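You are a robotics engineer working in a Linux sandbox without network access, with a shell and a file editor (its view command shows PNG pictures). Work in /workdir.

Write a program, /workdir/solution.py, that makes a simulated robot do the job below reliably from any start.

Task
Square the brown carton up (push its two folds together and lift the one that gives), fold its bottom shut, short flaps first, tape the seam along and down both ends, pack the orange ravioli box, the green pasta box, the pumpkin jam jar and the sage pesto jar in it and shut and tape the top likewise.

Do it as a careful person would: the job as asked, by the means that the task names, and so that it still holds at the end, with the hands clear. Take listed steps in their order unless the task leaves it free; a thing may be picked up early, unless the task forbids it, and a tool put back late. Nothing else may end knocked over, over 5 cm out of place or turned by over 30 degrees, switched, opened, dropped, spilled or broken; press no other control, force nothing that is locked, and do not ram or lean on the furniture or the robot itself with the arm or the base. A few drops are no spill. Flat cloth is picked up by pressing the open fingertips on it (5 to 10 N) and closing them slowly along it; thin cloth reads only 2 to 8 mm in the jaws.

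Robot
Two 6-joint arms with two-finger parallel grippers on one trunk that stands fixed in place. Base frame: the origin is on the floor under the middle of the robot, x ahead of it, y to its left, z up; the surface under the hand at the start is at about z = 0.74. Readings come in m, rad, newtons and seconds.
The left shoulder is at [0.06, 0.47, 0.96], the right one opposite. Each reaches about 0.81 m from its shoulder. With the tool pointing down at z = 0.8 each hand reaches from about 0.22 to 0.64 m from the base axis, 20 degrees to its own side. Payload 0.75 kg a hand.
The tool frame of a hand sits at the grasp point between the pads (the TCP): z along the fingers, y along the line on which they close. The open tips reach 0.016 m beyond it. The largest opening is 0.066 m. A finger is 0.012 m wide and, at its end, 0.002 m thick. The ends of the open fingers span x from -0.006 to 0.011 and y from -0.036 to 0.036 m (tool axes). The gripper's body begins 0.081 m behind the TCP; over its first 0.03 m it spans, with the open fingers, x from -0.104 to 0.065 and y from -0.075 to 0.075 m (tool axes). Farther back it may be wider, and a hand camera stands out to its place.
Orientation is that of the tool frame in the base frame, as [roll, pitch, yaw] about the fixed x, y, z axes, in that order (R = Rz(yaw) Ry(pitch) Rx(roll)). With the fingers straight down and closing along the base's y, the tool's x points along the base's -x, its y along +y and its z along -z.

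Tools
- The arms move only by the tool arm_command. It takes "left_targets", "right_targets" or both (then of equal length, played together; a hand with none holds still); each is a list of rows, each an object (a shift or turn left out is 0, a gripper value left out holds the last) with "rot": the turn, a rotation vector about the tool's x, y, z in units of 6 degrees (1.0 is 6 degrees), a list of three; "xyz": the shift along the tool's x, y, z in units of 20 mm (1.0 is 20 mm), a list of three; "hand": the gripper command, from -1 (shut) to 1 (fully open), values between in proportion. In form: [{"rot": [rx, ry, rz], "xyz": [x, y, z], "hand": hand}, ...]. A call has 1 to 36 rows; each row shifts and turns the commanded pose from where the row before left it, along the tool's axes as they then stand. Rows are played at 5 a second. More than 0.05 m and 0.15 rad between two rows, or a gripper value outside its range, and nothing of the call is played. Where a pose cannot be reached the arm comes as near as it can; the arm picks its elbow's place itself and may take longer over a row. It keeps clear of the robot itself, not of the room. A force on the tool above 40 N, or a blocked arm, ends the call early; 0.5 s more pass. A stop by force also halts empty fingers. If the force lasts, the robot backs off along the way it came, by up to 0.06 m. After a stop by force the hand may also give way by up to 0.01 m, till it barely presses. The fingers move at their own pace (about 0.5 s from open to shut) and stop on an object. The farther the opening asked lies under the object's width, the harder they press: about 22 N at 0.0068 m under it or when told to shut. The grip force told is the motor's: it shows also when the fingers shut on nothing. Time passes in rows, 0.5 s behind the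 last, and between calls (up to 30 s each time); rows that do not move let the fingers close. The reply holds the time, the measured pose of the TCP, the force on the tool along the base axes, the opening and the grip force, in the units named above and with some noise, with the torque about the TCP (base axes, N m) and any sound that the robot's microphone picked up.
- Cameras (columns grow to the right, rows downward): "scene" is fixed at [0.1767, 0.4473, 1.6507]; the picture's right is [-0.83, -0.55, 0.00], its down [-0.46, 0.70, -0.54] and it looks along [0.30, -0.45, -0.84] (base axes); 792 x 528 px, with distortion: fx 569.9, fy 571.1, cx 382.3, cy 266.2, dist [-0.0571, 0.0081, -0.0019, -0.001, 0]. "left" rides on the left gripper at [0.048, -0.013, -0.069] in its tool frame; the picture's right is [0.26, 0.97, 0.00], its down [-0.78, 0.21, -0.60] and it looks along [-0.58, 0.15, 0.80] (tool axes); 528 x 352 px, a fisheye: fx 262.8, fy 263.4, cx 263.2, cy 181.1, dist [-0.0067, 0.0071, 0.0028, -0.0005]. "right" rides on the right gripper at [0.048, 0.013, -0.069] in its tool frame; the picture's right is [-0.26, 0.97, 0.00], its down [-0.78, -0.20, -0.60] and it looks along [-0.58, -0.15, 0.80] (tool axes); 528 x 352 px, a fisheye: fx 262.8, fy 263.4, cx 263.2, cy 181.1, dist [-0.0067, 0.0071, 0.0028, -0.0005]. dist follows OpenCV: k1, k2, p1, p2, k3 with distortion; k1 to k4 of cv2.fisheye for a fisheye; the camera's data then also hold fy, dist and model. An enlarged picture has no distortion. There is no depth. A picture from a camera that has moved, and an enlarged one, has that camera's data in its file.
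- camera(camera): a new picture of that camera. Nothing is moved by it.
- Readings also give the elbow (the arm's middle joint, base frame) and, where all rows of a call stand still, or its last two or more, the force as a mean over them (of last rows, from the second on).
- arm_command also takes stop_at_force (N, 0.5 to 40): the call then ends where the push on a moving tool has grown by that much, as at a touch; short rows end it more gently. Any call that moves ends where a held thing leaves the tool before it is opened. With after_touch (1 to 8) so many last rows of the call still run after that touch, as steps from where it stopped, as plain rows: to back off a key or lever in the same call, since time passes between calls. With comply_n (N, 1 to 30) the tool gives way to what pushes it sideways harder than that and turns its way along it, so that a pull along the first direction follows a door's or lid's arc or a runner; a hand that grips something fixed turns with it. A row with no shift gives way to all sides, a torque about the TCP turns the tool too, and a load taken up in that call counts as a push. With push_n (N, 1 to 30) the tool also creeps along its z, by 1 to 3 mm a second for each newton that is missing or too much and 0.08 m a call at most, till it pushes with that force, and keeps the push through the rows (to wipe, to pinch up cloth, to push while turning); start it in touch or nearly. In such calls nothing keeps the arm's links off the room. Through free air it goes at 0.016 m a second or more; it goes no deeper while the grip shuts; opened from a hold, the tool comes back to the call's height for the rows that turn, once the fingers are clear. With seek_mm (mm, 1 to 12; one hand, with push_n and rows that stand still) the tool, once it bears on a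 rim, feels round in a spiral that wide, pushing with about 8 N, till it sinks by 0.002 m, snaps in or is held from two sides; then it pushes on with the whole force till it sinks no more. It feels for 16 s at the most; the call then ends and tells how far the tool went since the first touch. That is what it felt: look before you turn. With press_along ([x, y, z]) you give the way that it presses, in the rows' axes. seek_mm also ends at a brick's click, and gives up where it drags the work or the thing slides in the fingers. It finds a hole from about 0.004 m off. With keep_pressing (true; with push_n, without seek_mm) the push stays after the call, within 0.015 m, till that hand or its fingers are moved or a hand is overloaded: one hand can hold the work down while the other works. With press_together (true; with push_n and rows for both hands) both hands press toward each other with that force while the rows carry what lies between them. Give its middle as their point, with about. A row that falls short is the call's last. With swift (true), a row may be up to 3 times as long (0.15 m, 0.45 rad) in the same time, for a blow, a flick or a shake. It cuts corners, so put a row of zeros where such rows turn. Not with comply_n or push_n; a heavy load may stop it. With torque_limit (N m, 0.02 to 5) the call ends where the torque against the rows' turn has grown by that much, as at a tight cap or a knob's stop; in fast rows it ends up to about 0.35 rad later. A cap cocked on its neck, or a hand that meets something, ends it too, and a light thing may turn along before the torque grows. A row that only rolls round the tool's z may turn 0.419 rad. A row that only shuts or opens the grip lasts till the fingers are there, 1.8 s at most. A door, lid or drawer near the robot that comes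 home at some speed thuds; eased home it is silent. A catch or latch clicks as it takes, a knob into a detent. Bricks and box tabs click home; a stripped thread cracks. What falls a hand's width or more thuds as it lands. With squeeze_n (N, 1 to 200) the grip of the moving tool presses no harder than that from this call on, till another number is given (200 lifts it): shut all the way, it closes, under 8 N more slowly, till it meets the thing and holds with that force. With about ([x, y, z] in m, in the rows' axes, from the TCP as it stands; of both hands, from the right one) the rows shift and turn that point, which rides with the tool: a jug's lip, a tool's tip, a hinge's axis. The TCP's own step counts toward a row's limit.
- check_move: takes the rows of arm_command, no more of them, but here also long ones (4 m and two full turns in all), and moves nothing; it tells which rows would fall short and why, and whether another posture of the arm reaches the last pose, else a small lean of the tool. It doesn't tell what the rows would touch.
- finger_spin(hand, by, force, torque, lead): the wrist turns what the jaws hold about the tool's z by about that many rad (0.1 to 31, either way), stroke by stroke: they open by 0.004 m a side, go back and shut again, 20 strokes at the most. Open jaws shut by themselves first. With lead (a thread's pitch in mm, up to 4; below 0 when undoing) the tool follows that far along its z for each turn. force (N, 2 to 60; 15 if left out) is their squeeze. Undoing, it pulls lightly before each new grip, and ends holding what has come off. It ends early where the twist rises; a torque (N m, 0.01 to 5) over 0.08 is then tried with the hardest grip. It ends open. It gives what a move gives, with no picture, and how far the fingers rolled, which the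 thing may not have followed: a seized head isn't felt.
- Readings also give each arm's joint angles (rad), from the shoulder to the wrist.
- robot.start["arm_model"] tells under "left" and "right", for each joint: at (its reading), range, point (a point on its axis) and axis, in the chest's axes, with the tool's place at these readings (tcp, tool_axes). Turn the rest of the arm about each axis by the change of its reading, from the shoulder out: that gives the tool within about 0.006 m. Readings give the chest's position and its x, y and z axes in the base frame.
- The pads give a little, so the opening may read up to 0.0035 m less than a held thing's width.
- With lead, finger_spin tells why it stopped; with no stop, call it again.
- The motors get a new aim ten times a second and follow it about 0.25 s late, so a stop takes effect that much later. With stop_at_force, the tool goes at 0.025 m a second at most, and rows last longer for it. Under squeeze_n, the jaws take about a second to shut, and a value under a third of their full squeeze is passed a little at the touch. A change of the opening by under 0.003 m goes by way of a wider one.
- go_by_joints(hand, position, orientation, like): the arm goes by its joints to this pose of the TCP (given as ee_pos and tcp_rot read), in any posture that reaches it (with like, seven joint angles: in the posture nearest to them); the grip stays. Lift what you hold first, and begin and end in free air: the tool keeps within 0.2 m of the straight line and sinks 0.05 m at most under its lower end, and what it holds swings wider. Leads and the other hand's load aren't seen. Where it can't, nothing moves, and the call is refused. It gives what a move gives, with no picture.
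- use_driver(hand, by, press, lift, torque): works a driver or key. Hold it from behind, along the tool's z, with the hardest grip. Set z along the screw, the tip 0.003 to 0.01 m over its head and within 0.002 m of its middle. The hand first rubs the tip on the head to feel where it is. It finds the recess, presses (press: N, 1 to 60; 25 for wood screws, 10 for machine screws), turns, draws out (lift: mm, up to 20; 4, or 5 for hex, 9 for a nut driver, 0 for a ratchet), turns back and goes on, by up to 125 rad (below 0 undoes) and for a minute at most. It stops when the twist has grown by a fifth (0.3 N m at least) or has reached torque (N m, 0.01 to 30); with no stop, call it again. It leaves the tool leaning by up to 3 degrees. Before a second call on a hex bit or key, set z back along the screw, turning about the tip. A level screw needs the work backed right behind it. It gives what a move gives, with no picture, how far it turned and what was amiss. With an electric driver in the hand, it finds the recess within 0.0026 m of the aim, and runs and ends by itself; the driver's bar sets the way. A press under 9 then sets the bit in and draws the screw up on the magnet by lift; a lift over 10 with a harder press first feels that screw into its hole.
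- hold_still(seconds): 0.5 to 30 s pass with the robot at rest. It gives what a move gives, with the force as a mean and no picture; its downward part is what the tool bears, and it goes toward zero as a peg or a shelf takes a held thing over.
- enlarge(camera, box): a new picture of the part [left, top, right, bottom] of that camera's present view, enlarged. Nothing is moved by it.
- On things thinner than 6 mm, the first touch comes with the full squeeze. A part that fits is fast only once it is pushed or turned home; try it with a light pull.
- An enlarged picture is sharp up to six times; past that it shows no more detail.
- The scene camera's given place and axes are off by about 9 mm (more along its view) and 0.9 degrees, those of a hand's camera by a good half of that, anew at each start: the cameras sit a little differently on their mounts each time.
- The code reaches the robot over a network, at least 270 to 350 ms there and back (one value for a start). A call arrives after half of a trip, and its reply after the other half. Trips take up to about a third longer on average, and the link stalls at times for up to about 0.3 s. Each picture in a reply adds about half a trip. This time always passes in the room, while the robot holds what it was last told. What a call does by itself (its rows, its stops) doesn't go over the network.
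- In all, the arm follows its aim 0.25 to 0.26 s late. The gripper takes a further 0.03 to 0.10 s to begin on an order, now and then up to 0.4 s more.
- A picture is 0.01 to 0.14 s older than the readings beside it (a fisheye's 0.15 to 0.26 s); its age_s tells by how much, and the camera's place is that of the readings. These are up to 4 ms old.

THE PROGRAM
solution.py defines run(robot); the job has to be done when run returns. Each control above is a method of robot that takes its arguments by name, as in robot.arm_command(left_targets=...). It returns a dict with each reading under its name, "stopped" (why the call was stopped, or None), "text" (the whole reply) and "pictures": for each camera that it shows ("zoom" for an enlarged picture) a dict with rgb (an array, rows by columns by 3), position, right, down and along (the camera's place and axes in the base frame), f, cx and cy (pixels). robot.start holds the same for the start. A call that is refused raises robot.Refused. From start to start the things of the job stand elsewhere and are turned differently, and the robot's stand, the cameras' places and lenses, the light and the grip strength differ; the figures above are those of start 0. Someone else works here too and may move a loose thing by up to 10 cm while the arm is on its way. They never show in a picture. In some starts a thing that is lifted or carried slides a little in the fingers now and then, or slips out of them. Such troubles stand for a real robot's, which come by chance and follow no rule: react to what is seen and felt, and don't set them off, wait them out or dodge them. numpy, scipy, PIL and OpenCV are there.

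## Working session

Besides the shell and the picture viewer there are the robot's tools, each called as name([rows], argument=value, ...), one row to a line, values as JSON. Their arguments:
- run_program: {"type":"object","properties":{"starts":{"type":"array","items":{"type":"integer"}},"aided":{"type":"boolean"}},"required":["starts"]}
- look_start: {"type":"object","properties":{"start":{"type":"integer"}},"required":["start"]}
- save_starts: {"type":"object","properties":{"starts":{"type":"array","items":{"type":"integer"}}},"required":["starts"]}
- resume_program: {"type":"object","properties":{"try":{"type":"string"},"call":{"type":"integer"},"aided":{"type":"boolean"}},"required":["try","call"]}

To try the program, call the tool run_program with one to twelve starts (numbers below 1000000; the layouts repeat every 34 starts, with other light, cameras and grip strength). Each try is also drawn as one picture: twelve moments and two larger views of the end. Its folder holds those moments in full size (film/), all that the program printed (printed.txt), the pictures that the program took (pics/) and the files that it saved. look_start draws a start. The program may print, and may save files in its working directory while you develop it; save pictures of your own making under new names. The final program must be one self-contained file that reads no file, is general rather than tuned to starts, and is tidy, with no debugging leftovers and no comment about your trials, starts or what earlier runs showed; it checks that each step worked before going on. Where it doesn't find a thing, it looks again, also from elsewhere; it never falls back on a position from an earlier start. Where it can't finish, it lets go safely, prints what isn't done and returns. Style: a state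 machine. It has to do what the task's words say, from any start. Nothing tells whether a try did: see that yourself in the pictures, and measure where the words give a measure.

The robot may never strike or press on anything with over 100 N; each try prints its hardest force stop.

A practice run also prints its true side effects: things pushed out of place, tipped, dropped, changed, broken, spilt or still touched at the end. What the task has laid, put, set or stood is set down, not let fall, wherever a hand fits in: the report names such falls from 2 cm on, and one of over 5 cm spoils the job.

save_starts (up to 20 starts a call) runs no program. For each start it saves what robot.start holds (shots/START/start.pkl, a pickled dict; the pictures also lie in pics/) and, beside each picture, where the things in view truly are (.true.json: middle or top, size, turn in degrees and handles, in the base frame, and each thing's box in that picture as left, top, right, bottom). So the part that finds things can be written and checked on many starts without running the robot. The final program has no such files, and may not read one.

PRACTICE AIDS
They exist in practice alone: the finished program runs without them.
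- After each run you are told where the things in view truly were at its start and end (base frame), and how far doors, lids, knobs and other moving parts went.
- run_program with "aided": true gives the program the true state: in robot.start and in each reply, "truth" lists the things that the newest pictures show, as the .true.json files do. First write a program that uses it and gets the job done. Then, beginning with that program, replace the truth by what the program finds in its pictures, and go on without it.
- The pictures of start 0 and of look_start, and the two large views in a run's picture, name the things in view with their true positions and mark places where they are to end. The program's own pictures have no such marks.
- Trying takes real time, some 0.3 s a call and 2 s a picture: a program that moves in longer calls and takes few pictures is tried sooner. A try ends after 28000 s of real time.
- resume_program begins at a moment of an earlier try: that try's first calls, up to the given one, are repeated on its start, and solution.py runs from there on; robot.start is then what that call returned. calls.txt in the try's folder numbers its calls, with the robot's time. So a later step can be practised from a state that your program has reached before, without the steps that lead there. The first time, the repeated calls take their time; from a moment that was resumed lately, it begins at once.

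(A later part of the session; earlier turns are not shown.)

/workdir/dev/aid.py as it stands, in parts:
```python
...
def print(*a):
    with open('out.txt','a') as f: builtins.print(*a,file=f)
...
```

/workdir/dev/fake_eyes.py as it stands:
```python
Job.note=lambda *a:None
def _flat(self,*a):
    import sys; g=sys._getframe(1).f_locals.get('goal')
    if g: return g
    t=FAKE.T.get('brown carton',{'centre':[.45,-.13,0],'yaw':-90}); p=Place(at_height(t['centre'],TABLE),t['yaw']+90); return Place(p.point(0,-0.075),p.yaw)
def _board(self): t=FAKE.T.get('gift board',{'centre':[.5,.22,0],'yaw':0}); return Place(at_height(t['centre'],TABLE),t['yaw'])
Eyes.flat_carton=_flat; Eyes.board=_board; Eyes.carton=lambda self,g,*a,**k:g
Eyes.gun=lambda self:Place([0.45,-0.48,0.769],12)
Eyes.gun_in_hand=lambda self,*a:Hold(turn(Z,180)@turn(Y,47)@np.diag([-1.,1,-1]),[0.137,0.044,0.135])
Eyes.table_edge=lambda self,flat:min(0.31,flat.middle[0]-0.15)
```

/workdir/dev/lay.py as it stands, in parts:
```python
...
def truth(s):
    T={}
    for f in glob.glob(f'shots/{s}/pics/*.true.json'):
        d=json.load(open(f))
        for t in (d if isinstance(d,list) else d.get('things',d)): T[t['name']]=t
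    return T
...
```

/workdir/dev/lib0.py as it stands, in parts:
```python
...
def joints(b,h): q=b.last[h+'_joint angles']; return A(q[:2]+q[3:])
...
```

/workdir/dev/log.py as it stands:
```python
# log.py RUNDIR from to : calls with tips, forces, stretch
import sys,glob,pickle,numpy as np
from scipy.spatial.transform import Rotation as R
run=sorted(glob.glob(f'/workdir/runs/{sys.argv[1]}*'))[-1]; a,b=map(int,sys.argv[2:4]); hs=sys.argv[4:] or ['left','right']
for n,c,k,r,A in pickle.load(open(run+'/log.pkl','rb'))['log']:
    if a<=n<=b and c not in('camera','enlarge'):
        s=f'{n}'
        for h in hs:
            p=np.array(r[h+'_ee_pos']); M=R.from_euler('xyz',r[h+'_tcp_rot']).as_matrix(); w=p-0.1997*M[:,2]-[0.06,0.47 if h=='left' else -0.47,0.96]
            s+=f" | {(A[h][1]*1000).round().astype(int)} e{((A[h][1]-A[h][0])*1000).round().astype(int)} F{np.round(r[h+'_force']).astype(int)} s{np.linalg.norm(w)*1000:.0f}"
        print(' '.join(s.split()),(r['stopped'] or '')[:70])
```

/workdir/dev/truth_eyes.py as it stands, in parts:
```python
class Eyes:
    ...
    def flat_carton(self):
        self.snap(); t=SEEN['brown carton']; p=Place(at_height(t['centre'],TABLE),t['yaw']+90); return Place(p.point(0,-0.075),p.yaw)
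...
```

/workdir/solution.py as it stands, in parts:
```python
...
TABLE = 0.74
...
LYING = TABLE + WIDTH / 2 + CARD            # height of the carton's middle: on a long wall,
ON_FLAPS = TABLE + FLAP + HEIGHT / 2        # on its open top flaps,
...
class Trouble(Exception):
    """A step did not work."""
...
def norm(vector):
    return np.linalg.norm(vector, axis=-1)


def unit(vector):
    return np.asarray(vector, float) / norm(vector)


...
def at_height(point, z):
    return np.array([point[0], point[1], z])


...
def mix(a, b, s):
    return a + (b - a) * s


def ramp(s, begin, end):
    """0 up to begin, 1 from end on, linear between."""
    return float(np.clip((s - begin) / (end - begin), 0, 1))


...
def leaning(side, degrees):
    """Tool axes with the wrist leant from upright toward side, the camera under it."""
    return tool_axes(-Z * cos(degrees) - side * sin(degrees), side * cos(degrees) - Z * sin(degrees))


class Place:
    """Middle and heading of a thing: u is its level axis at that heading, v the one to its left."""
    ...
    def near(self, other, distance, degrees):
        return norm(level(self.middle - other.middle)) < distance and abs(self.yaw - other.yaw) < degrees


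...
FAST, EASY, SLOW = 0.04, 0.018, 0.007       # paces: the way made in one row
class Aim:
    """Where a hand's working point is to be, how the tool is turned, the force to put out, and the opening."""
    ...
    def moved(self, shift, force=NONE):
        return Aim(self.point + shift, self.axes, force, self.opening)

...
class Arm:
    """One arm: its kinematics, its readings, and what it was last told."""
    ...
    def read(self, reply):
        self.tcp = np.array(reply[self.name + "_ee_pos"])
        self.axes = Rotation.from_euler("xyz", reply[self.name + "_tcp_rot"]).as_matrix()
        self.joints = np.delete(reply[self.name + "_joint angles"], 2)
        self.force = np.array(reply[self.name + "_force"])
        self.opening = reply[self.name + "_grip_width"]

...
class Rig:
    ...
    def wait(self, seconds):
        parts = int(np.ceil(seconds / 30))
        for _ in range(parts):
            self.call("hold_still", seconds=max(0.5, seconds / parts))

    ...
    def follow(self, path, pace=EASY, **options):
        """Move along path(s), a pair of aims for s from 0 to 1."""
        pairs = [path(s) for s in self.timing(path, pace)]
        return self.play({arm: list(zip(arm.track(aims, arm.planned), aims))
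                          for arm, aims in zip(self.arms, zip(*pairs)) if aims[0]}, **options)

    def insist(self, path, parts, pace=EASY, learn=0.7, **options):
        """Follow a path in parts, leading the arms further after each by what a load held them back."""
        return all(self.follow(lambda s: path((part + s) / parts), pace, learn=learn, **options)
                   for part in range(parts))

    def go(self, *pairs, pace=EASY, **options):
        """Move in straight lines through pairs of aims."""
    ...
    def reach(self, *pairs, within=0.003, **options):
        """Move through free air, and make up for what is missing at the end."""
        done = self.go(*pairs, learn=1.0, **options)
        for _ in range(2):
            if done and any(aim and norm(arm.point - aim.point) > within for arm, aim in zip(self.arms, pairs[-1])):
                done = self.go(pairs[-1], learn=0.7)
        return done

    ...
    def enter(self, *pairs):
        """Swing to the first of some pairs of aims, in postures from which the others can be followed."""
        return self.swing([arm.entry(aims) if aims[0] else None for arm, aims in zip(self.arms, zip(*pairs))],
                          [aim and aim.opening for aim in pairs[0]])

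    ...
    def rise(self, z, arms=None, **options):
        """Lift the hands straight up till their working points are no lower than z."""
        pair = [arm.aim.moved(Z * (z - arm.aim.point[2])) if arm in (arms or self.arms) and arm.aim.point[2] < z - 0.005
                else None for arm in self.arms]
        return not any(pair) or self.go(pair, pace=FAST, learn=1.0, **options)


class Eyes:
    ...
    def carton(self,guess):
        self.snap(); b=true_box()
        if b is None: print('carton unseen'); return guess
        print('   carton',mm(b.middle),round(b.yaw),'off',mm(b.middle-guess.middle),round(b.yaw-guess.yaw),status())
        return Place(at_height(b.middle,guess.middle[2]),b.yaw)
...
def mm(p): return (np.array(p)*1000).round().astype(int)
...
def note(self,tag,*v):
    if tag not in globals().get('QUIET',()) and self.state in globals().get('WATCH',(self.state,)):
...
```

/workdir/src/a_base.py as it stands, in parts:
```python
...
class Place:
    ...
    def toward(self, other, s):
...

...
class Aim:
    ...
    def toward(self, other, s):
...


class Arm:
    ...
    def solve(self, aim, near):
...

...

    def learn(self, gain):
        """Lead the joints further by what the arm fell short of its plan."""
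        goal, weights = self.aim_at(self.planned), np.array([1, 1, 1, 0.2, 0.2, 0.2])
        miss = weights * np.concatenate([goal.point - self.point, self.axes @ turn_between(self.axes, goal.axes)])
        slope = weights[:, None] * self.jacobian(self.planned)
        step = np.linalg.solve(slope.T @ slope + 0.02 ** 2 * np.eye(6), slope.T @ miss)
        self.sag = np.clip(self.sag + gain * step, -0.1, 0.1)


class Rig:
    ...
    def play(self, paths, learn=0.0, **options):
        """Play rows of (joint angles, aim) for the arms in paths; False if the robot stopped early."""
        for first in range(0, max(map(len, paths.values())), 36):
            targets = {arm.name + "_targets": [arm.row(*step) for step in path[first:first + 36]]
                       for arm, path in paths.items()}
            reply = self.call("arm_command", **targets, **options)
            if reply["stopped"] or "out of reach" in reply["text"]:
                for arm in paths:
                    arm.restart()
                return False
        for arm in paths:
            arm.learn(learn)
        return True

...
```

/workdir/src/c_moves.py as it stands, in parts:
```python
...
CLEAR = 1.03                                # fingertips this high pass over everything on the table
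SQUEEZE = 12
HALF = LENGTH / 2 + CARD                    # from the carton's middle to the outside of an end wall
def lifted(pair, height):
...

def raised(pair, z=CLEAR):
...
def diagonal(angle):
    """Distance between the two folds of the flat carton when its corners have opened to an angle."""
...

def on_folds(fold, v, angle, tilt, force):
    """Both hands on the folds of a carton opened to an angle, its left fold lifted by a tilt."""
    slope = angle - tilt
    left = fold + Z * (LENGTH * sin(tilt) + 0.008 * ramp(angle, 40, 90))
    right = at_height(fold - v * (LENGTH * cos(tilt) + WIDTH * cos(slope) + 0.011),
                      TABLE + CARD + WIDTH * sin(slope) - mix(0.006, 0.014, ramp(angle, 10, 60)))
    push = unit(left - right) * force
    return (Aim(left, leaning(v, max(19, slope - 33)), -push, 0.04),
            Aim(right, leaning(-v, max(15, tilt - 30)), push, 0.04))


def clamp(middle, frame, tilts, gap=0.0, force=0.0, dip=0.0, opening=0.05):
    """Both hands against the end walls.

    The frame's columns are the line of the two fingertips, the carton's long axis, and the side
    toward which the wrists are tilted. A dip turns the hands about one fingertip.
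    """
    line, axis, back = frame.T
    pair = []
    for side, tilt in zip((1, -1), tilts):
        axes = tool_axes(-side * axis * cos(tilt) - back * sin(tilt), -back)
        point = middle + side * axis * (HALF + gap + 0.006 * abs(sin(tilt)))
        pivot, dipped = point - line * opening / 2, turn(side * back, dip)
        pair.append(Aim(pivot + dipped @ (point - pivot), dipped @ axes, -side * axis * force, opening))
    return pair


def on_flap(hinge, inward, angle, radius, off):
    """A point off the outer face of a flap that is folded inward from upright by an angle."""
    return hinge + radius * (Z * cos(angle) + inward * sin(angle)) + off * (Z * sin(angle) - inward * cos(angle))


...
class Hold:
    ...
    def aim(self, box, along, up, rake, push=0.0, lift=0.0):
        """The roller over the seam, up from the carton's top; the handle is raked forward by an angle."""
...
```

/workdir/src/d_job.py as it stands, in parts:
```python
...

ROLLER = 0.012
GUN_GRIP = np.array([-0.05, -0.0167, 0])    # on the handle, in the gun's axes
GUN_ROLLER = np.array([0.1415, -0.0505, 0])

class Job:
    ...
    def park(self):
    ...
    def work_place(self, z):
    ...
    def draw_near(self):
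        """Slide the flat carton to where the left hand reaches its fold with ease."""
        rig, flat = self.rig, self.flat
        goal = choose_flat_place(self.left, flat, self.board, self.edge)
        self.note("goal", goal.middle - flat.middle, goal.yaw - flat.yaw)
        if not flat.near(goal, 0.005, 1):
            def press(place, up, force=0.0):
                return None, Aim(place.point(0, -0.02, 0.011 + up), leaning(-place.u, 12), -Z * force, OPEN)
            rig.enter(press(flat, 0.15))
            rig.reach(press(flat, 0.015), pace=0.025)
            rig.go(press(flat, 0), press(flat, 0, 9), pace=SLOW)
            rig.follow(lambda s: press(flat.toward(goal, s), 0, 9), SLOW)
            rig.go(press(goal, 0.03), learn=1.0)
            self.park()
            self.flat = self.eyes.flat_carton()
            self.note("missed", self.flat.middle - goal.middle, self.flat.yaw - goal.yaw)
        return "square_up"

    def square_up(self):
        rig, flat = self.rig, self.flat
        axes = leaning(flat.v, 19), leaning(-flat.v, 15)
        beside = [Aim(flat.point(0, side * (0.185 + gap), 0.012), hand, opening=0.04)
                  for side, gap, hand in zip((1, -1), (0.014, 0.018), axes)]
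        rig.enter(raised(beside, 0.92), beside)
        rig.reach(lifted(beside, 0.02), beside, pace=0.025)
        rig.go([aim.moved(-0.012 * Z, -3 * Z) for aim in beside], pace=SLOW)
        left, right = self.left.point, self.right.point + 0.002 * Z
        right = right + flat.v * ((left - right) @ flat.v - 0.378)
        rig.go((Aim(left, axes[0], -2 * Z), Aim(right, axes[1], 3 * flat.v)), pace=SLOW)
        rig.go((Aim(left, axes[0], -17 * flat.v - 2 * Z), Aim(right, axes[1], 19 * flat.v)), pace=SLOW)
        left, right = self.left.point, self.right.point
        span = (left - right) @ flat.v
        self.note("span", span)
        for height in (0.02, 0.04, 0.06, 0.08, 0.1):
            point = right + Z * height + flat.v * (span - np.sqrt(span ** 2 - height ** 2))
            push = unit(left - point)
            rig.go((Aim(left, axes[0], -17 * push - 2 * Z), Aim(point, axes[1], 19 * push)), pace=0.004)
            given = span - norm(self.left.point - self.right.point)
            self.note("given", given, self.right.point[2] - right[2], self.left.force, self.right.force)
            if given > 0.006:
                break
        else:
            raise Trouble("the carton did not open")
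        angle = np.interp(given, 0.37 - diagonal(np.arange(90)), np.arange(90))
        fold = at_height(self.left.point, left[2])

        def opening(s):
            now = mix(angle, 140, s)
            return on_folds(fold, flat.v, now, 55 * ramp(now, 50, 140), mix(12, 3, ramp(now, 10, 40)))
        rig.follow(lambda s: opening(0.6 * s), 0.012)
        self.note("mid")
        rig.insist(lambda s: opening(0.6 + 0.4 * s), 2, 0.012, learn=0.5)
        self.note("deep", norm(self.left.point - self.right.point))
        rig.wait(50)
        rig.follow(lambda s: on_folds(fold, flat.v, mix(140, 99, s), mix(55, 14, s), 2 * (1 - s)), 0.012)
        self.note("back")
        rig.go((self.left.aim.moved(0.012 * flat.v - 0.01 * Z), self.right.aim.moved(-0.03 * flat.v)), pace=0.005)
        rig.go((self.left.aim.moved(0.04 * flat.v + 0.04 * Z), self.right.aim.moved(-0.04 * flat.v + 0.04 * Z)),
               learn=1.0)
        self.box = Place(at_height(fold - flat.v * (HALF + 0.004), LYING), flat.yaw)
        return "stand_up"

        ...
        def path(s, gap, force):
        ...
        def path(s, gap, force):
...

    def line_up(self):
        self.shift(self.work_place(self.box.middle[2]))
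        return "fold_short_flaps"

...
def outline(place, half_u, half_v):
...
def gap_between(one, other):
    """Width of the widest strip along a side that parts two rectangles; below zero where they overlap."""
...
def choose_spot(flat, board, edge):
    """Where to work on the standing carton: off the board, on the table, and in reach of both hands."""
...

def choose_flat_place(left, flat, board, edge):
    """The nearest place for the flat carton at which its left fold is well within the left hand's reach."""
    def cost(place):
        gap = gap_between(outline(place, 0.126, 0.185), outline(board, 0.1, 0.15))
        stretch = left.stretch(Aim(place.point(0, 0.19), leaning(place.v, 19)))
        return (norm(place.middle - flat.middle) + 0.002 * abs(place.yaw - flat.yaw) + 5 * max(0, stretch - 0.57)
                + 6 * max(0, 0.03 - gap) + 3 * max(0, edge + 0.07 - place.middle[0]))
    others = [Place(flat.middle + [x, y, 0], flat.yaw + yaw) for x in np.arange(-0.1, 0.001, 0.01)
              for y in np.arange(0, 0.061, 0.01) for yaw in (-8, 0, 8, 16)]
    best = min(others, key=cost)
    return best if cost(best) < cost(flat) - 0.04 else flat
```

```bash
cd /workdir && python3 - <<'E'
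import re
s=open('src/d_job.py').read()
a=s.index('    def square_up(self):'); b=s.index('    def line_up(self):')
new='''    def square_up(self):
        """The left hand is the stop; the right one pushes its fold toward it and lifts till the carton gives."""
        rig, flat = self.rig, self.flat
        axes = leaning(flat.v, 19), leaning(-flat.v, 15)
        beside = [Aim(flat.point(0, side * (0.185 + gap), 0.012), hand, opening=0.04)
                  for side, gap, hand in zip((1, -1), (0.014, 0.018), axes)]
        rig.enter(raised(beside, 0.92), beside)
        rig.reach(lifted(beside, 0.02), beside, pace=0.025)
        rig.go([aim.moved(-0.012 * Z, -3 * Z) for aim in beside], pace=SLOW)
        left, right = self.left.point, self.right.point + 0.004 * Z
        rig.go((Aim(left, axes[0], -2 * Z), Aim(right, axes[1])), pace=SLOW)
        right = right + flat.v * ((left - right) @ flat.v - 0.378)
        rig.go((None, Aim(right, axes[1], 3 * flat.v)), pace=SLOW)
        rig.go((Aim(left, axes[0], -11 * flat.v - 2 * Z), Aim(right, axes[1], 20 * flat.v)), pace=SLOW)
        left, right = self.left.point, self.right.point
        span = (left - right) @ flat.v
        self.note("span", span, self.left.force, self.right.force)
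        for height in (0.02, 0.04, 0.06, 0.08, 0.1):
            point = right + Z * height + flat.v * (span - np.sqrt(span ** 2 - height ** 2))
            rig.go((None, Aim(point, axes[1], 20 * unit(left - point))), pace=0.004)
            given = span - norm(self.left.point - self.right.point)
            self.note("given", given, self.right.point[2] - right[2], self.left.force, self.right.force)
            if given > 0.006:
                break
        else:
            raise Trouble("the carton did not open")
        angle = np.interp(given, 0.37 - diagonal(np.arange(90)), np.arange(90))
        fold = at_height(self.left.point, left[2])

        def opening(s):
            now = mix(angle, 140, s)
            return on_folds(fold, flat.v, now, 55 * ramp(now, 50, 140), mix(10, 3, ramp(now, 10, 40)))
        rig.follow(lambda s: opening(0.6 * s), 0.012)
        self.note("mid")
        rig.insist(lambda s: opening(0.6 + 0.4 * s), 2, 0.012, learn=0.5)
        self.note("deep", norm(self.left.point - self.right.point))
        rig.wait(50)
        rig.follow(lambda s: on_folds(fold, flat.v, mix(140, 99, s), mix(55, 14, s), 2 * (1 - s)), 0.012)
        self.note("back")
        rig.go((self.left.aim.moved(0.012 * flat.v - 0.01 * Z), self.right.aim.moved(-0.03 * flat.v)), pace=0.005)
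        rig.go((self.left.aim.moved(0.04 * flat.v + 0.04 * Z), self.right.aim.moved(-0.04 * flat.v + 0.04 * Z)),
               learn=1.0)
        self.box = Place(at_height(fold - flat.v * (HALF + 0.004), LYING), flat.yaw)
        return "stand_up"

    def carry(self, *stations, squeeze=SQUEEZE):
        """Take the carton between two fingertips, lead them through some places, and let it go."""
        rig, first, last = self.rig, stations[0], stations[-1]
        rig.rise(CLEAR)
        wide = on_ends(first, 0.025)
        rig.enter(raised(wide), wide, *[on_ends(place) for place in stations])
        rig.reach(wide, on_ends(first, 0.015), pace=0.025)
        rig.go(on_ends(first), on_ends(first, 0, squeeze), pace=SLOW)
        self.note("clamped", norm(self.left.point - self.right.point))
        for place in stations[1:-1]:
            rig.go(on_ends(place, 0, squeeze), pace=0.012)
            self.note("carried", norm(self.left.point - self.right.point))
        rig.go(on_ends(last, 0, squeeze), pace=SLOW)
        self.note("down", self.left.point, self.right.point)
        rig.go(on_ends(last), on_ends(last, 0.022), pace=SLOW, learn=1.0)

    def stand_up(self):
        """Held near its bottom end, the carton swings bottom up as it is lifted."""
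        self.park()
        box, goal = self.eyes.carton(self.box), self.work_place(ON_FLAPS)
        grasp = Place(box.point(-PIVOT), box.yaw)
        self.carry(grasp, Place(at_height(grasp.point(0.02), 0.88), box.yaw), Place(at_height(grasp.point(0.04), 0.94), box.yaw),
                   Place(at_height(goal.point(-0.02), 0.93), goal.yaw), Place(goal.point(up=PIVOT - 0.004), goal.yaw))
        self.box = goal
        return "line_up"

    def shift(self, goal):
        """Move the standing carton to a goal, unless it stands there."""
        self.park()
        box = self.box = self.eyes.carton(self.box)
        if box.near(goal, 0.015, 6):
            return
        self.carry(*[Place(place.point(up=0.03 + lift), place.yaw)
                     for place, lift in ((box, 0), (box, 0.012), (goal, 0.012), (goal, -0.003))])
        self.park()
        self.box = self.eyes.carton(goal)

'''
s=s[:a]+new+s[b:]
a=s.index('def choose_flat_place')
s=s[:a]+'''def choose_flat_place(left, flat, board, edge):
    """The nearest place for the flat carton at which its left fold is well within the left hand's reach."""
    def cost(place):
        gap = gap_between(outline(place, 0.126, 0.185), outline(board, 0.1, 0.15))
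        stretch = left.stretch(Aim(place.point(0, 0.2), leaning(place.v, 19)))
        return (norm(place.middle - flat.middle) + 5 * max(0, stretch - 0.555)
                + 6 * max(0, 0.035 - gap) + 3 * max(0, edge + 0.07 - place.middle[0]))
    others = [Place(flat.middle + [x, y, 0], flat.yaw) for x in np.arange(-0.14, 0.001, 0.01)
              for y in np.arange(-0.03, 0.081, 0.01)]
    best = min(others, key=cost)
    return best if cost(best) < cost(flat) - 0.04 else flat
'''
s=s.replace('ROLLER = 0.012\n','ROLLER = 0.012\nPIVOT = 0.036                               # from the middle of an end wall to where the carton is swung\n')
open('src/d_job.py','w').write(s)
s=open('src/c_moves.py').read()
a=s.index('def clamp('); b=s.index('def on_flap(')
s=s[:a]+'''def on_ends(place, gap=0.0, force=0.0):
    """The shut fingertips against the two end walls, on the level line through a place."""
    return [Aim(place.point(0, side * (HALF + 0.003 + gap), -0.004), leaning(side * place.v, 42),
                -side * place.v * force, 0.0) for side in (1, -1)]


'''+s[b:]
s=s.replace("-push, 0.04),","-0.6 * push, 0.04),").replace("SQUEEZE = 12","SQUEEZE = 7")
open('src/c_moves.py','w').write(s)
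E
./mk -t -s fold_long_flaps && cat > /tmp/t.py <<'E'
import sys; sys.path.insert(0,'/workdir/dev'); sys.path.insert(0,'/workdir')
from lay import truth
from solution import *
L=Arm('left'); Rr=Arm('right')
for s in range(34):
    T=truth(s); t=T['brown carton']; p=Place(at_height(t['centre'],TABLE),t['yaw']+90); f=Place(p.point(0,-0.075),p.yaw)
    b=Place(at_height(T['gift board']['centre'],TABLE),T['gift board']['yaw']); e=min(0.31,f.middle[0]-0.15)
    g=choose_flat_place(L,f,b,e); st=lambda f:round(L.stretch(Aim(f.point(0,0.2),leaning(f.v,19)))*1000)
    builtins.print(s,mm(f.middle)[:2],round(f.yaw),st(f),'->',mm(g.middle-f.middle)[:2],st(g),'gap',round(1000*gap_between(outline(g,0.126,0.185),outline(b,.1,.15))),'R',round(1000*Rr.stretch(Aim(g.point(0,-.2),leaning(-g.v,15)))),mm(choose_spot(f,b,e))[:2])
E
python3 /tmp/t.py
```

```text
0 [ 490 -212] -7 621 -> [-50  50] 551 gap 62 R 353 [ 400 -130]
1 [ 359 -235] 15 500 -> [  0 -20] 518 gap 36 R 367 [ 360 -160]
2 [ 475 -185] 0 566 -> [-10  10] 552 gap 41 R 407 [ 400 -130]
3 [ 379 -127] -16 519 -> [0 0] 519 gap 48 R 267 [ 380 -130]Traceback (most recent call last):
  File "/tmp/t.py", line 7, in <module>
    b=Place(at_height(T['gift board']['centre'],TABLE),T['gift board']['yaw']); e=min(0.31,f.middle[0]-0.15)
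                      ~^^^^^^^^^^^^^^
KeyError: 'gift board'
```

```bash
cd /workdir && python3 - <<'E'
import sys; sys.path.insert(0,'dev')
from lay import truth
for s in range(34):
    T=truth(s); print(s,[n for n in T if 'carton' not in n and n not in('orange ravioli box','green pasta box','pumpkin jam jar','sage pesto jar','gift board','red tape gun')],'missing',[n for n in('brown carton','orange ravioli box','green pasta box','pumpkin jam jar','sage pesto jar','gift board','red tape gun') if n not in T],end='; ')
E
sed -i "s/^    T=truth(s); /    T=truth(s)\n    if 'gift board' not in T or 'brown carton' not in T: continue\n    /" /tmp/t.py; python3 /tmp/t.py | tr -s ' '
```

```text
0 [] missing ['red tape gun']; 1 [] missing ['red tape gun']; 2 [] missing ['red tape gun']; 3 [] missing ['red tape gun']; 4 [] missing ['gift board', 'red tape gun']; 5 [] missing ['red tape gun']; 6 [] missing ['red tape gun']; 7 [] missing ['red tape gun']; 8 [] missing ['red tape gun']; 9 [] missing ['red tape gun']; 10 [] missing ['red tape gun']; 11 [] missing ['red tape gun']; 12 [] missing ['brown carton', 'red tape gun']; 13 [] missing ['red tape gun']; 14 [] missing ['red tape gun']; 15 [] missing ['red tape gun']; 16 [] missing ['brown carton', 'red tape gun']; 17 [] missing ['brown carton', 'red tape gun']; 18 [] missing ['red tape gun']; 19 [] missing ['brown carton', 'red tape gun']; 20 [] missing ['red tape gun']; 21 [] missing ['red tape gun']; 22 [] missing ['red tape gun']; 23 [] missing ['red tape gun']; 24 [] missing ['red tape gun']; 25 [] missing ['red tape gun']; 26 [] missing ['red tape gun']; 27 [] missing ['red tape gun']; 28 [] missing ['red tape gun']; 29 [] missing ['gift board', 'red tape gun']; 30 [] missing ['red tape gun']; 31 [] missing ['red tape gun'];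 32 [] missing ['red tape gun']; 33 [] missing []; 0 [ 490 -212] -7 621 -> [-50 50] 551 gap 62 R 353 [ 400 -130]
1 [ 359 -235] 15 500 -> [ 0 -20] 518 gap 36 R 367 [ 360 -160]
2 [ 475 -185] 0 566 -> [-10 10] 552 gap 41 R 407 [ 400 -130]
3 [ 379 -127] -16 519 -> [0 0] 519 gap 48 R 267 [ 380 -130]
5 [ 316 -191] -17 524 -> [0 0] 524 gap 76 R 185 [ 330 -130]
6 [ 380 -194] -14 557 -> [0 0] 557 gap 42 R 260 [ 380 -130]
7 [ 425 -135] 0 496 -> [0 0] 496 gap 61 R 374 [ 380 -130]
8 [ 472 -229] -3 605 -> [-50 20] 556 gap 36 R 349 [ 400 -130]
9 [ 415 -147] -13 546 -> [0 0] 546 gap 35 R 307 [ 380 -130]
10 [ 305 -243] -14 547 -> [0 0] 547 gap 45 R 185 [ 310 -130]
11 [ 425 -235] 0 568 -> [-10 10] 554 gap 87 R 355 [ 380 -130]
13 [ 415 -126] 8 457 -> [ 0 -20] 472 gap 40 R 397 [ 380 -130]
14 [ 392 -101] 18 401 -> [0 0] 401 gap 60 R 430 [ 380 -130]
15 [482 -93] 19 455 -> [ 0 -10] 461 gap 35 R 521 [ 400 -130]
18 [ 477 -134] 14 491 -> [0 0] 491 gap 46 R 487 [ 400 -130]
20 [ 414 -213] 17 506 -> [0 0] 506 gap 36 R 429 [ 380 -130]
21 [ 383 -213] 6 508 -> [0 0] 508 gap 34 R 350 [ 380 -130]
22 [ 432 -232] -5 587 -> [-30 20] 552 gap 73 R 320 [ 380 -130]
23 [ 354 -335] 18 588 -> [-20 30] 553 gap 119 R 362 [ 360 -130]
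24 [ 490 -199] 30 526 -> [ 0 -30] 551 gap 28 R 559 [ 400 -130]
25 [ 383 -173] -12 537 -> [ 0 -20] 551 gap 36 R 272 [ 380 -130]
26 [ 353 -213] 7 490 -> [0 0] 490 gap 55 R 325 [ 360 -130]
27 [ 397 -186] -5 529 -> [0 0] 529 gap 31 R 317 [ 380 -130]
28 [ 403 -203] 4 518 -> [0 0] 518 gap 34 R 361 [ 390 -140]
30 [ 413 -166] -34 651 -> [-90 40] 557 gap 34 R 179 [ 380 -130]
31 [ 336 -240] 3 512 -> [0 0] 512 gap 62 R 291 [ 350 -130]
32 [ 438 -232] -19 645 -> [-120 10] 557 gap 30 R 175 [ 380 -160]
33 [ 405 -224] -12 589 -> [-40 10] 554 gap 39 R 253 [ 380 -130]
```

```bash
cd /workdir && python3 - <<'E'
s=open('src/d_job.py').read()
a=s.index('            def press(place'); b=s.index('            self.park()\n            self.flat = self.eyes.flat_carton()\n            self.note("missed"')
s=s[:a]+'''            above = on_flat(flat, 0.015)
            rig.enter(raised(above, 0.92), above, on_flat(goal, 0))
            rig.reach(above, pace=0.025)
            rig.go(on_flat(flat, 0), on_flat(flat, 0, 6), pace=SLOW)
            rig.insist(lambda s: on_flat(flat.toward(goal, s), 0, 6), 2, 0.01, learn=0)
            rig.go(on_flat(goal, 0.03), learn=1.0)
'''+s[b:]
a=s.index('def choose_flat_place')
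s=s[:a]+'''def choose_flat_place(rig, flat, board, edge):
    """The nearest place for the flat carton at which both hands get at its folds with ease."""
    def cost(place):
        gap = gap_between(outline(place, 0.126, 0.185), outline(board, 0.1, 0.15))
        room = gap_between(outline(Place(place.point(0, 0.185), place.yaw), 0.02, 0.02), outline(board, 0.1, 0.15))
        left = rig.left.stretch(Aim(place.point(0, 0.2), leaning(place.v, 19)))
        right = rig.right.stretch(Aim(place.point(0, -0.2), leaning(-place.v, 15)))
        return (norm(place.middle - flat.middle) + 0.003 * abs(place.yaw - flat.yaw) + 5 * max(0, left - 0.55)
                + 2 * max(0, 0.25 - right) + 6 * max(0, 0.02 - gap, 0.015 - room)
                + 3 * max(0, edge + 0.07 - place.middle[0]))
    others = [Place(flat.middle + [x, y, 0], flat.yaw + yaw) for x in np.arange(-0.09, 0.001, 0.015)
              for y in np.arange(-0.03, 0.061, 0.015) for yaw in (0, 6, 12, 18, 24, 30)]
    best = min(others, key=cost)
    return best if cost(best) < cost(flat) - 0.05 else flat
'''
s=s.replace("choose_flat_place(self.left, flat","choose_flat_place(rig, flat")
open('src/d_job.py','w').write(s)
s=open('src/c_moves.py').read()
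s=s.replace('def on_folds(','''def on_flat(flat, up, force=0.0):
    """A fingertip of each hand on the flat carton."""
    return [Aim(flat.point(0, side * 0.12, 0.011 + up), leaning(side * flat.v, lean), -Z * force, 0.0)
            for side, lean in ((1, 25), (-1, 5))]


def on_folds(''')
open('src/c_moves.py','w').write(s)
E
./mk -t -s fold_long_flaps; sed -i "s/choose_flat_place(L,/choose_flat_place(type('R',(),{'left':L,'right':Rr}),/; s/mm(g.middle-f.middle)\[:2\],/mm(g.middle-f.middle)[:2],round(g.yaw-f.yaw),/; s/    builtins.print/    if g is not f: builtins.print/" /tmp/t.py; python3 /tmp/t.py | tr -s ' '; python3 dev/fake.py 14 0 24 30 32 10
```

```text
0 [ 490 -212] -7 621 -> [-30 15] 12 548 gap 76 R 423 [ 400 -130]
2 [ 475 -185] 0 566 -> [0 0] 6 547 gap 42 R 443 [ 400 -130]
5 [ 316 -191] -17 524 -> [0 0] 18 465 gap 106 R 262 [ 330 -130]
8 [ 472 -229] -3 605 -> [-15 15] 12 548 gap 24 R 437 [ 400 -130]
10 [ 305 -243] -14 547 -> [0 0] 12 511 gap 28 R 238 [ 310 -130]
11 [ 425 -235] 0 568 -> [-15 15] 0 547 gap 82 R 350 [ 380 -130]
22 [ 432 -232] -5 587 -> [-15 15] 6 546 gap 72 R 362 [ 380 -130]
23 [ 354 -335] 18 588 -> [-30 30] 0 549 gap 121 R 352 [ 360 -130]
24 [ 490 -199] 30 526 -> [-15 -30] 0 543 gap 26 R 544 [ 400 -130]
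30 [ 413 -166] -34 651 -> [0 0] 24 545 gap 59 R 313 [ 380 -130]
32 [ 438 -232] -19 645 -> [-15 0] 24 550 gap 47 R 385 [ 380 -160]
33 [ 405 -224] -12 589 -> [0 0] 12 547 gap 40 R 346 [ 380 -130]
FAKE 14 done 142 s 36 calls == fold_short_flaps done [39] 142s  | ? tNone
FAKE 0 draw_near left limit [ 0.83  1.2   0.71  0.47  0.59 -1.11]
FAKE 0 done 161 s 45 calls == fold_short_flaps done [48] 161s  | ? tNone
FAKE 24 square_up left jump [ 1.02  0.63  1.61  1.    0.02 -1.02] [ 1.02  0.65  1.62  2.28  0.03 -2.29]
FAKE 24 square_up left limit [ 1.02  0.71  1.67  3.01  0.16 -3.03]
FAKE 24 stand_up left limit [ 1.02  0.36  1.8   3.04 -0.07 -3.04]
FAKE 24 left flip 26 [ 0.23 -0.48  2.01 -0.    1.61  0.23]
FAKE 24 done 166 s 45 calls == fold_short_flaps done [49] 166s  | ? tNone
FAKE 30 done 163 s 45 calls == fold_short_flaps done [48] 163s  | ? tNone
FAKE 32 draw_near left limit [ 0.87  1.2   0.75  0.54  0.55 -1.31]
FAKE 32 done 162 s 45 calls == fold_short_flaps done [48] 162s  | ? tNone
FAKE 10 done 162 s 45 calls == fold_short_flaps done [48] 162s  | ? tNone
```

```bash
cd /workdir && python3 - <<'E'
s=open('src/c_moves.py').read()
s=s.replace('''Aim(flat.point(0, side * 0.12, 0.011 + up), leaning(side * flat.v, lean), -Z * force, 0.0)
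            for side, lean in ((1, 25), (-1, 5))]''','''Aim(flat.point(0, along, 0.011 + up), leaning(np.sign(along) * flat.v, lean), -Z * force, 0.0)
            for along, lean in ((0.155, 25), (-0.09, 5))]''')
open('src/c_moves.py','w').write(s)
s=open('src/a_base.py').read()
s=s.replace('''        for arm in paths:
            arm.learn(learn)
        return True
''','''        for arm in paths:
            arm.adopt_wrist()
            arm.learn(learn)
        return True
''')
s=s.replace('''    def learn(self, gain):''','''    def adopt_wrist(self):
        """Near a straight wrist the robot may bend it the other way than planned."""
        if abs(self.joints[3] - self.planned[3]) > np.pi / 2:
            self.planned = self.solve(self.aim, self.joints)
            self.sag[3:] = 0

    def learn(self, gain):''')
open('src/a_base.py','w').write(s)
E
./mk -t -s fold_long_flaps; python3 dev/fake.py 0 32
```

```text
FAKE 0 done 161 s 45 calls == fold_short_flaps done [48] 161s  | ? tNone
FAKE 32 done 162 s 45 calls == fold_short_flaps done [48] 162s  | ? tNone
```

run_program(starts=[14,0,24,30], aided=true)

```text
start 14: the program ran to its end; ended at 192 s after 74 calls; force stops 0; side effects: none; picture: runs/037_start14/film.png
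truly, at the start (base frame, m): brown carton middle [0.369, -0.03, 0.742], turned -72.0 degrees; orange ravioli box middle [0.518, 0.282, 0.768], turned -83.0 degrees; brown carton inside top [0.327, -0.044, 0.818], turned -72.0 degrees; green pasta box middle [0.424, 0.271, 0.768], turned -83.0 degrees; pumpkin jam jar middle [0.314, 0.306, 0.772], turned -83.0 degrees; sage pesto jar middle [0.325, 0.211, 0.772], turned -83.0 degrees; gift board middle [0.414, 0.27, 0.744], turned -83.0 degrees; brown carton left wall middle [0.358, 0.004, 0.748], turned to 2.0 degrees (shut 90.0, open 0.0); brown carton left bottom flap middle [0.278, -0.023, 0.748], turned to 0.0 degrees (shut 90.0, open 0.0); brown carton front bottom flap middle [0.285, -0.058, 0.742], turned to 0.0 degrees (shut 90.0, open 0.0); brown carton left top flap middle [0.439, 0.031, 0.748], turned to 0.0 degrees (shut 90.0, open 0.0); brown carton front top flap middle [0.454, -0.002, 0.742], turned to 0.0 degrees (shut 90.0, open 0.0); brown carton back wall middle [0.417, -0.172, 0.751], turned to 178.0 degrees (shut 90.0, open 0.0); brown carton back bottom flap middle [0.332, -0.2, 0.751], turned to 0.0 degrees (shut 90.0, open 0.0); brown carton back top flap middle [0.501, -0.144, 0.751], turned to 0.0 degrees (shut 90.0, open 0.0); brown carton right bottom flap middle [0.347, -0.232, 0.744], turned to -0.0 degrees (shut 90.0, open 0.0)
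truly, at the end (base frame, m): brown carton middle [0.388, 0.015, 0.742], turned -72.0 degrees; orange ravioli box middle [0.518, 0.282, 0.768], turned -83.0 degrees; brown carton inside top [0.345, 0.001, 0.818], turned -72.0 degrees; green pasta box middle [0.424, 0.271, 0.768], turned -83.0 degrees; pumpkin jam jar middle [0.314, 0.306, 0.772], turned -83.0 degrees; sage pesto jar middle [0.325, 0.211, 0.772], turned -83.0 degrees; brown carton back wall middle [0.386, 0.02, 0.895], turned to 87.9 degrees (shut 90.0, open 0.0); brown carton right wall middle [0.422, -0.088, 0.819], turned to 92.1 degrees (shut 90.0, open 0.0); brown carton back top flap middle [0.47, 0.048, 0.895], turned to 0.1 degrees (shut 90.0, open 0.0); brown carton left wall middle [0.352, 0.124, 0.819], turned to 92.1 degrees (shut 90.0, open 0.0); brown carton back bottom flap middle [0.302, -0.007, 0.894], turned to 1.6 degrees (shut 90.0, open 0.0); brown carton right top flap middle [0.503, -0.062, 0.819], turned to -0.0 degrees (shut 90.0, open 0.0); brown carton right bottom flap middle [0.341, -0.115, 0.819], turned to 0.0 degrees (shut 90.0, open 0.0); brown carton left top flap middle [0.433, 0.151, 0.819], turned to 0.0 degrees (shut 90.0, open 0.0); brown carton left bottom flap middle [0.271, 0.097, 0.819], turned to 0.1 degrees (shut 90.0, open 0.0); brown carton front top flap middle [0.472, 0.043, 0.742], turned to 0.9 degrees (shut 90.0, open 0.0)
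truly, parts that move: brown carton left wall turns from 90 (shut) to 0 (open) degrees: 2 at the start, 2 to 134.7 on the way, 92.1 at the end; brown carton left bottom flap turns from 90 (shut) to 0 (open) degrees: 0 at the start, 0 to 0.1 on the way, 0.1 at the end; brown carton front bottom flap turns from 90 (shut) to 0 (open) degrees: 0 at the start, 0 to 4.9 on the way, 0.9 at the end; brown carton left top flap turns from 90 (shut) to 0 (open) degrees: 0 at the start, 0 to 0 on the way, 0 at the end; brown carton front top flap turns from 90 (shut) to 0 (open) degrees: 0 at the start, 0 to 0.9 on the way, 0.9 at the end; brown carton back wall turns from 90 (shut) to 0 (open) degrees: 178 at the start, 45.3 to 178 on the way, 87.9 at the end; brown carton back bottom flap turns from 90 (shut) to 0 (open) degrees: 0 at the start, 0 to 8.8 on the way, 1.6 at the end; brown carton back top flap turns from 90 (shut) to 0 (open) degrees: 0 at the start, 0 to 0.1 on the way, 0.1 at the end

start 0: the program ran to its end; ended at 203 s after 87 calls; force stops 0; side effects: none; picture: runs/037_start0/film.png
truly, at the start (base frame, m): brown carton middle [0.499, -0.138, 0.742], turned -97.0 degrees; orange ravioli box middle [0.463, 0.136, 0.768], turned 169.0 degrees; brown carton inside top [0.455, -0.132, 0.818], turned -97.0 degrees; green pasta box middle [0.481, 0.229, 0.768], turned 169.0 degrees; pumpkin jam jar middle [0.548, 0.323, 0.772], turned 169.0 degrees; sage pesto jar middle [0.454, 0.342, 0.772], turned 169.0 degrees; gift board middle [0.483, 0.239, 0.744], turned 169.0 degrees; brown carton left bottom flap middle [0.419, -0.092, 0.748], turned to 0.0 degrees (shut 90.0, open 0.0); brown carton front bottom flap middle [0.411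, -0.127, 0.742], turned to 0.0 degrees (shut 90.0, open 0.0); brown carton back bottom flap middle [0.392, -0.275, 0.751], turned to 0.0 degrees (shut 90.0, open 0.0); brown carton left wall middle [0.503, -0.103, 0.748], turned to 2.0 degrees (shut 90.0, open 0.0); brown carton back wall middle [0.481, -0.286, 0.751], turned to 178.0 degrees (shut 90.0, open 0.0); brown carton left top flap middle [0.588, -0.113, 0.748], turned to 0.0 degrees (shut 90.0, open 0.0); brown carton front top flap middle [0.587, -0.148, 0.742], turned to 0.0 degrees (shut 90.0, open 0.0); brown carton back top flap middle [0.569, -0.297, 0.751], turned to 0.0 degrees (shut 90.0, open 0.0)
truly, at the end (base frame, m): brown carton middle [0.408, -0.068, 0.742], turned -35.0 degrees; orange ravioli box middle [0.463, 0.136, 0.768], turned 169.0 degrees; brown carton inside top [0.382, -0.104, 0.818], turned -35.0 degrees; green pasta box middle [0.481, 0.229, 0.768], turned 169.0 degrees; pumpkin jam jar middle [0.548, 0.323, 0.772], turned 169.0 degrees; sage pesto jar middle [0.454, 0.342, 0.772], turned 169.0 degrees; brown carton back wall middle [0.446, -0.095, 0.888], turned to 108.1 degrees (shut 90.0, open 0.0); brown carton left wall middle [0.335, -0.017, 0.816], turned to 71.9 degrees (shut 90.0, open 0.0); brown carton back top flap middle [0.497, -0.022, 0.888], turned to 0.0 degrees (shut 90.0, open 0.0); brown carton back bottom flap middle [0.395, -0.167, 0.888], turned to 0.1 degrees (shut 90.0, open 0.0); brown carton left top flap middle [0.384, 0.052, 0.816], turned to 0.0 degrees (shut 90.0, open 0.0); brown carton right wall middle [0.518, -0.145, 0.814], turned to 71.9 degrees (shut 90.0, open 0.0); brown carton left bottom flap middle [0.287, -0.087, 0.816], turned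 to 0.3 degrees (shut 90.0, open 0.0); brown carton right bottom flap middle [0.469, -0.214, 0.815], turned to 1.3 degrees (shut 90.0, open 0.0); brown carton right top flap middle [0.567, -0.076, 0.814], turned to -0.0 degrees (shut 90.0, open 0.0); brown carton front top flap middle [0.459, 0.005, 0.742], turned to 1.1 degrees (shut 90.0, open 0.0)
truly, parts that move: brown carton left bottom flap turns from 90 (shut) to 0 (open) degrees: 0 at the start, 0 to 0.3 on the way, 0.3 at the end; brown carton front bottom flap turns from 90 (shut) to 0 (open) degrees: 0 at the start, 0 to 1 on the way, 1 at the end; brown carton back bottom flap turns from 90 (shut) to 0 (open) degrees: 0 at the start, 0 to 0.1 on the way, 0.1 at the end; brown carton left wall turns from 90 (shut) to 0 (open) degrees: 2 at the start, 2 to 135 on the way, 71.9 at the end; brown carton back wall turns from 90 (shut) to 0 (open) degrees: 178 at the start, 45 to 178 on the way, 108.1 at the end; brown carton left top flap turns from 90 (shut) to 0 (open) degrees: 0 at the start, 0 to 0 on the way, 0 at the end; brown carton front top flap turns from 90 (shut) to 0 (open) degrees: 0 at the start, 0 to 1.6 on the way, 1.1 at the end; brown carton back top flap turns from 90 (shut) to 0 (open) degrees: 0 at the start, 0 to 0 on the way, 0 at the end

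start 24: the program ran to its end; ended at 209 s after 89 calls; force stops 1, the hardest at 40 N; side effects: none; picture: runs/037_start24/film.png
truly, at the start (base frame, m): brown carton middle [0.453, -0.134, 0.742], turned -60.0 degrees; orange ravioli box middle [0.436, 0.112, 0.768], turned 100.0 degrees; brown carton inside top [0.414, -0.156, 0.818], turned -60.0 degrees; green pasta box middle [0.529, 0.128, 0.768], turned 100.0 degrees; pumpkin jam jar middle [0.641, 0.099, 0.772], turned 100.0 degrees; sage pesto jar middle [0.624, 0.194, 0.772], turned 100.0 degrees; gift board middle [0.539, 0.13, 0.744], turned 100.0 degrees; brown carton left bottom flap middle [0.362, -0.146, 0.748], turned to 0.0 degrees (shut 90.0, open 0.0); brown carton front bottom flap middle [0.376, -0.178, 0.742], turned to 0.0 degrees (shut 90.0, open 0.0); brown carton left wall middle [0.436, -0.104, 0.748], turned to 2.0 degrees (shut 90.0, open 0.0); brown carton left top flap middle [0.509, -0.062, 0.748], turned to 0.0 degrees (shut 90.0, open 0.0); brown carton front top flap middle [0.53, -0.09, 0.742], turned to 0.0 degrees (shut 90.0, open 0.0); brown carton back bottom flap middle [0.45, -0.308, 0.751], turned to 0.0 degrees (shut 90.0, open 0.0); brown carton back wall middle [0.527, -0.264, 0.751], turned to 178.0 degrees (shut 90.0, open 0.0); brown carton right bottom flap middle [0.471, -0.337, 0.744], turned to -0.0 degrees (shut 90.0, open 0.0); brown carton right wall middle [0.545, -0.295, 0.744], turned to 2.0 degrees (shut 90.0, open 0.0)
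truly, at the end (base frame, m): brown carton middle [0.432, -0.12, 0.745], turned -65.0 degrees; orange ravioli box middle [0.436, 0.112, 0.768], turned 100.0 degrees; brown carton inside top [0.393, -0.141, 0.822], turned -65.0 degrees; green pasta box middle [0.529, 0.128, 0.768], turned 100.0 degrees; pumpkin jam jar middle [0.641, 0.099, 0.772], turned 100.0 degrees; sage pesto jar middle [0.624, 0.194, 0.772], turned 100.0 degrees; brown carton back wall middle [0.467, -0.194, 0.875], turned to 121.2 degrees (shut 90.0, open 0.0); brown carton back top flap middle [0.547, -0.156, 0.875], turned to 0.0 degrees (shut 90.0, open 0.0); brown carton left wall middle [0.402, -0.056, 0.815], turned to 58.8 degrees (shut 90.0, open 0.0); brown carton back bottom flap middle [0.387, -0.232, 0.875], turned to 0.0 degrees (shut 90.0, open 0.0); brown carton right wall middle [0.497, -0.258, 0.806], turned to 58.8 degrees (shut 90.0, open 0.0); brown carton left top flap middle [0.479, -0.02, 0.815], turned to 0.1 degrees (shut 90.0, open 0.0); brown carton right top flap middle [0.574, -0.222, 0.805], turned to 0.1 degrees (shut 90.0, open 0.0); brown carton left bottom flap middle [0.325, -0.092, 0.815], turned to 0.0 degrees (shut 90.0, open 0.0); brown carton right bottom flap middle [0.42, -0.294, 0.805], turned to 0.0 degrees (shut 90.0, open 0.0); brown carton front top flap middle [0.513, -0.082, 0.746], turned to 1.1 degrees (shut 90.0, open 0.0)
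truly, parts that move: brown carton left bottom flap turns from 90 (shut) to 0 (open) degrees: 0 at the start, 0 to 0 on the way, 0 at the end; brown carton front bottom flap turns from 90 (shut) to 0 (open) degrees: 0 at the start, 0 to 1.2 on the way, 1.2 at the end; brown carton left wall turns from 90 (shut) to 0 (open) degrees: 2 at the start, 2 to 135 on the way, 58.8 at the end; brown carton left top flap turns from 90 (shut) to 0 (open) degrees: 0 at the start, 0 to 0.1 on the way, 0.1 at the end; brown carton front top flap turns from 90 (shut) to 0 (open) degrees: 0 at the start, 0 to 1.1 on the way, 1.1 at the end; brown carton back bottom flap turns from 90 (shut) to 0 (open) degrees: 0 at the start, 0 to 0 on the way, 0 at the end; brown carton back wall turns from 90 (shut) to 0 (open) degrees: 178 at the start, 45 to 178 on the way, 121.2 at the end; brown carton right bottom flap turns from 90 (shut) to 0 (open) degrees: -0 at the start, -0 to -0 on the way, 0 at the end

start 30: the program ran to its end; ended at 210 s after 87 calls; force stops 0; side effects: none; picture: runs/037_start30/film.png
truly, at the start (base frame, m): brown carton middle [0.455, -0.104, 0.742], turned -124.0 degrees; orange ravioli box middle [0.312, 0.244, 0.768], turned 70.0 degrees; brown carton inside top [0.418, -0.079, 0.818], turned -124.0 degrees; green pasta box middle [0.402, 0.211, 0.768], turned 70.0 degrees; pumpkin jam jar middle [0.484, 0.131, 0.772], turned 70.0 degrees; sage pesto jar middle [0.517, 0.221, 0.772], turned 70.0 degrees; gift board middle [0.411, 0.208, 0.744], turned 70.0 degrees; brown carton back bottom flap middle [0.298, -0.18, 0.751], turned to 0.0 degrees (shut 90.0, open 0.0); brown carton front bottom flap middle [0.381,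 -0.055, 0.742], turned to 0.0 degrees (shut 90.0, open 0.0); brown carton left bottom flap middle [0.404, -0.028, 0.748], turned to 0.0 degrees (shut 90.0, open 0.0); brown carton right bottom flap middle [0.282, -0.211, 0.744], turned to -0.0 degrees (shut 90.0, open 0.0); brown carton back wall middle [0.372, -0.229, 0.751], turned to 178.0 degrees (shut 90.0, open 0.0); brown carton left wall middle [0.474, -0.075, 0.748], turned to 2.0 degrees (shut 90.0, open 0.0); brown carton right wall middle [0.352, -0.258, 0.744], turned to 2.0 degrees (shut 90.0, open 0.0); brown carton back top flap middle [0.446, -0.278, 0.751], turned to 0.0 degrees (shut 90.0, open 0.0); brown carton front top flap middle [0.529, -0.153, 0.742], turned to 0.0 degrees (shut 90.0, open 0.0)
truly, at the end (base frame, m): brown carton middle [0.426, -0.055, 0.742], turned -106.0 degrees; orange ravioli box middle [0.312, 0.244, 0.768], turned 70.0 degrees; brown carton inside top [0.383, -0.042, 0.818], turned -106.0 degrees; green pasta box middle [0.402, 0.211, 0.768], turned 70.0 degrees; pumpkin jam jar middle [0.484, 0.131, 0.772], turned 70.0 degrees; sage pesto jar middle [0.517, 0.221, 0.772], turned 70.0 degrees; brown carton left wall middle [0.436, -0.021, 0.748], turned to 2.0 degrees (shut 90.0, open 0.0); brown carton back wall middle [0.384, -0.199, 0.751], turned to 178.0 degrees (shut 90.0, open 0.0); brown carton right wall middle [0.374, -0.233, 0.744], turned to 2.0 degrees (shut 90.0, open 0.0); brown carton left top flap middle [0.518, -0.045, 0.748], turned to 0.1 degrees (shut 90.0, open 0.0); brown carton back top flap middle [0.469, -0.224, 0.751], turned to 0.2 degrees (shut 90.0, open 0.0); brown carton left bottom flap middle [0.355, 0.003, 0.748], turned to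 0.1 degrees (shut 90.0, open 0.0); brown carton front top flap middle [0.511, -0.08, 0.742], turned to 0.1 degrees (shut 90.0, open 0.0); brown carton back bottom flap middle [0.299, -0.174, 0.751], turned to 0.2 degrees (shut 90.0, open 0.0); brown carton right top flap middle [0.455, -0.257, 0.744], turned to -0.1 degrees (shut 90.0, open 0.0); brown carton front bottom flap middle [0.341, -0.03, 0.742], turned to 0.0 degrees (shut 90.0, open 0.0)
truly, parts that move: brown carton back bottom flap turns from 90 (shut) to 0 (open) degrees: 0 at the start, 0 to 0.2 on the way, 0.2 at the end; brown carton front bottom flap turns from 90 (shut) to 0 (open) degrees: 0 at the start, 0 to 0 on the way, 0 at the end; brown carton left bottom flap turns from 90 (shut) to 0 (open) degrees: 0 at the start, 0 to 0.1 on the way, 0.1 at the end; brown carton right bottom flap turns from 90 (shut) to 0 (open) degrees: -0 at the start, -0 to 0.2 on the way, 0.2 at the end; brown carton back wall turns from 90 (shut) to 0 (open) degrees: 178 at the start, 177.9 to 178 on the way, 178 at the end; brown carton left wall turns from 90 (shut) to 0 (open) degrees: 2 at the start, 2 to 2.1 on the way, 2 at the end; brown carton right wall turns from 90 (shut) to 0 (open) degrees: 2 at the start, 2 to 2.1 on the way, 2 at the end; brown carton back top flap turns from 90 (shut) to 0 (open) degrees: 0 at the start, 0 to 0.2 on the way, 0.2 at the end
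```

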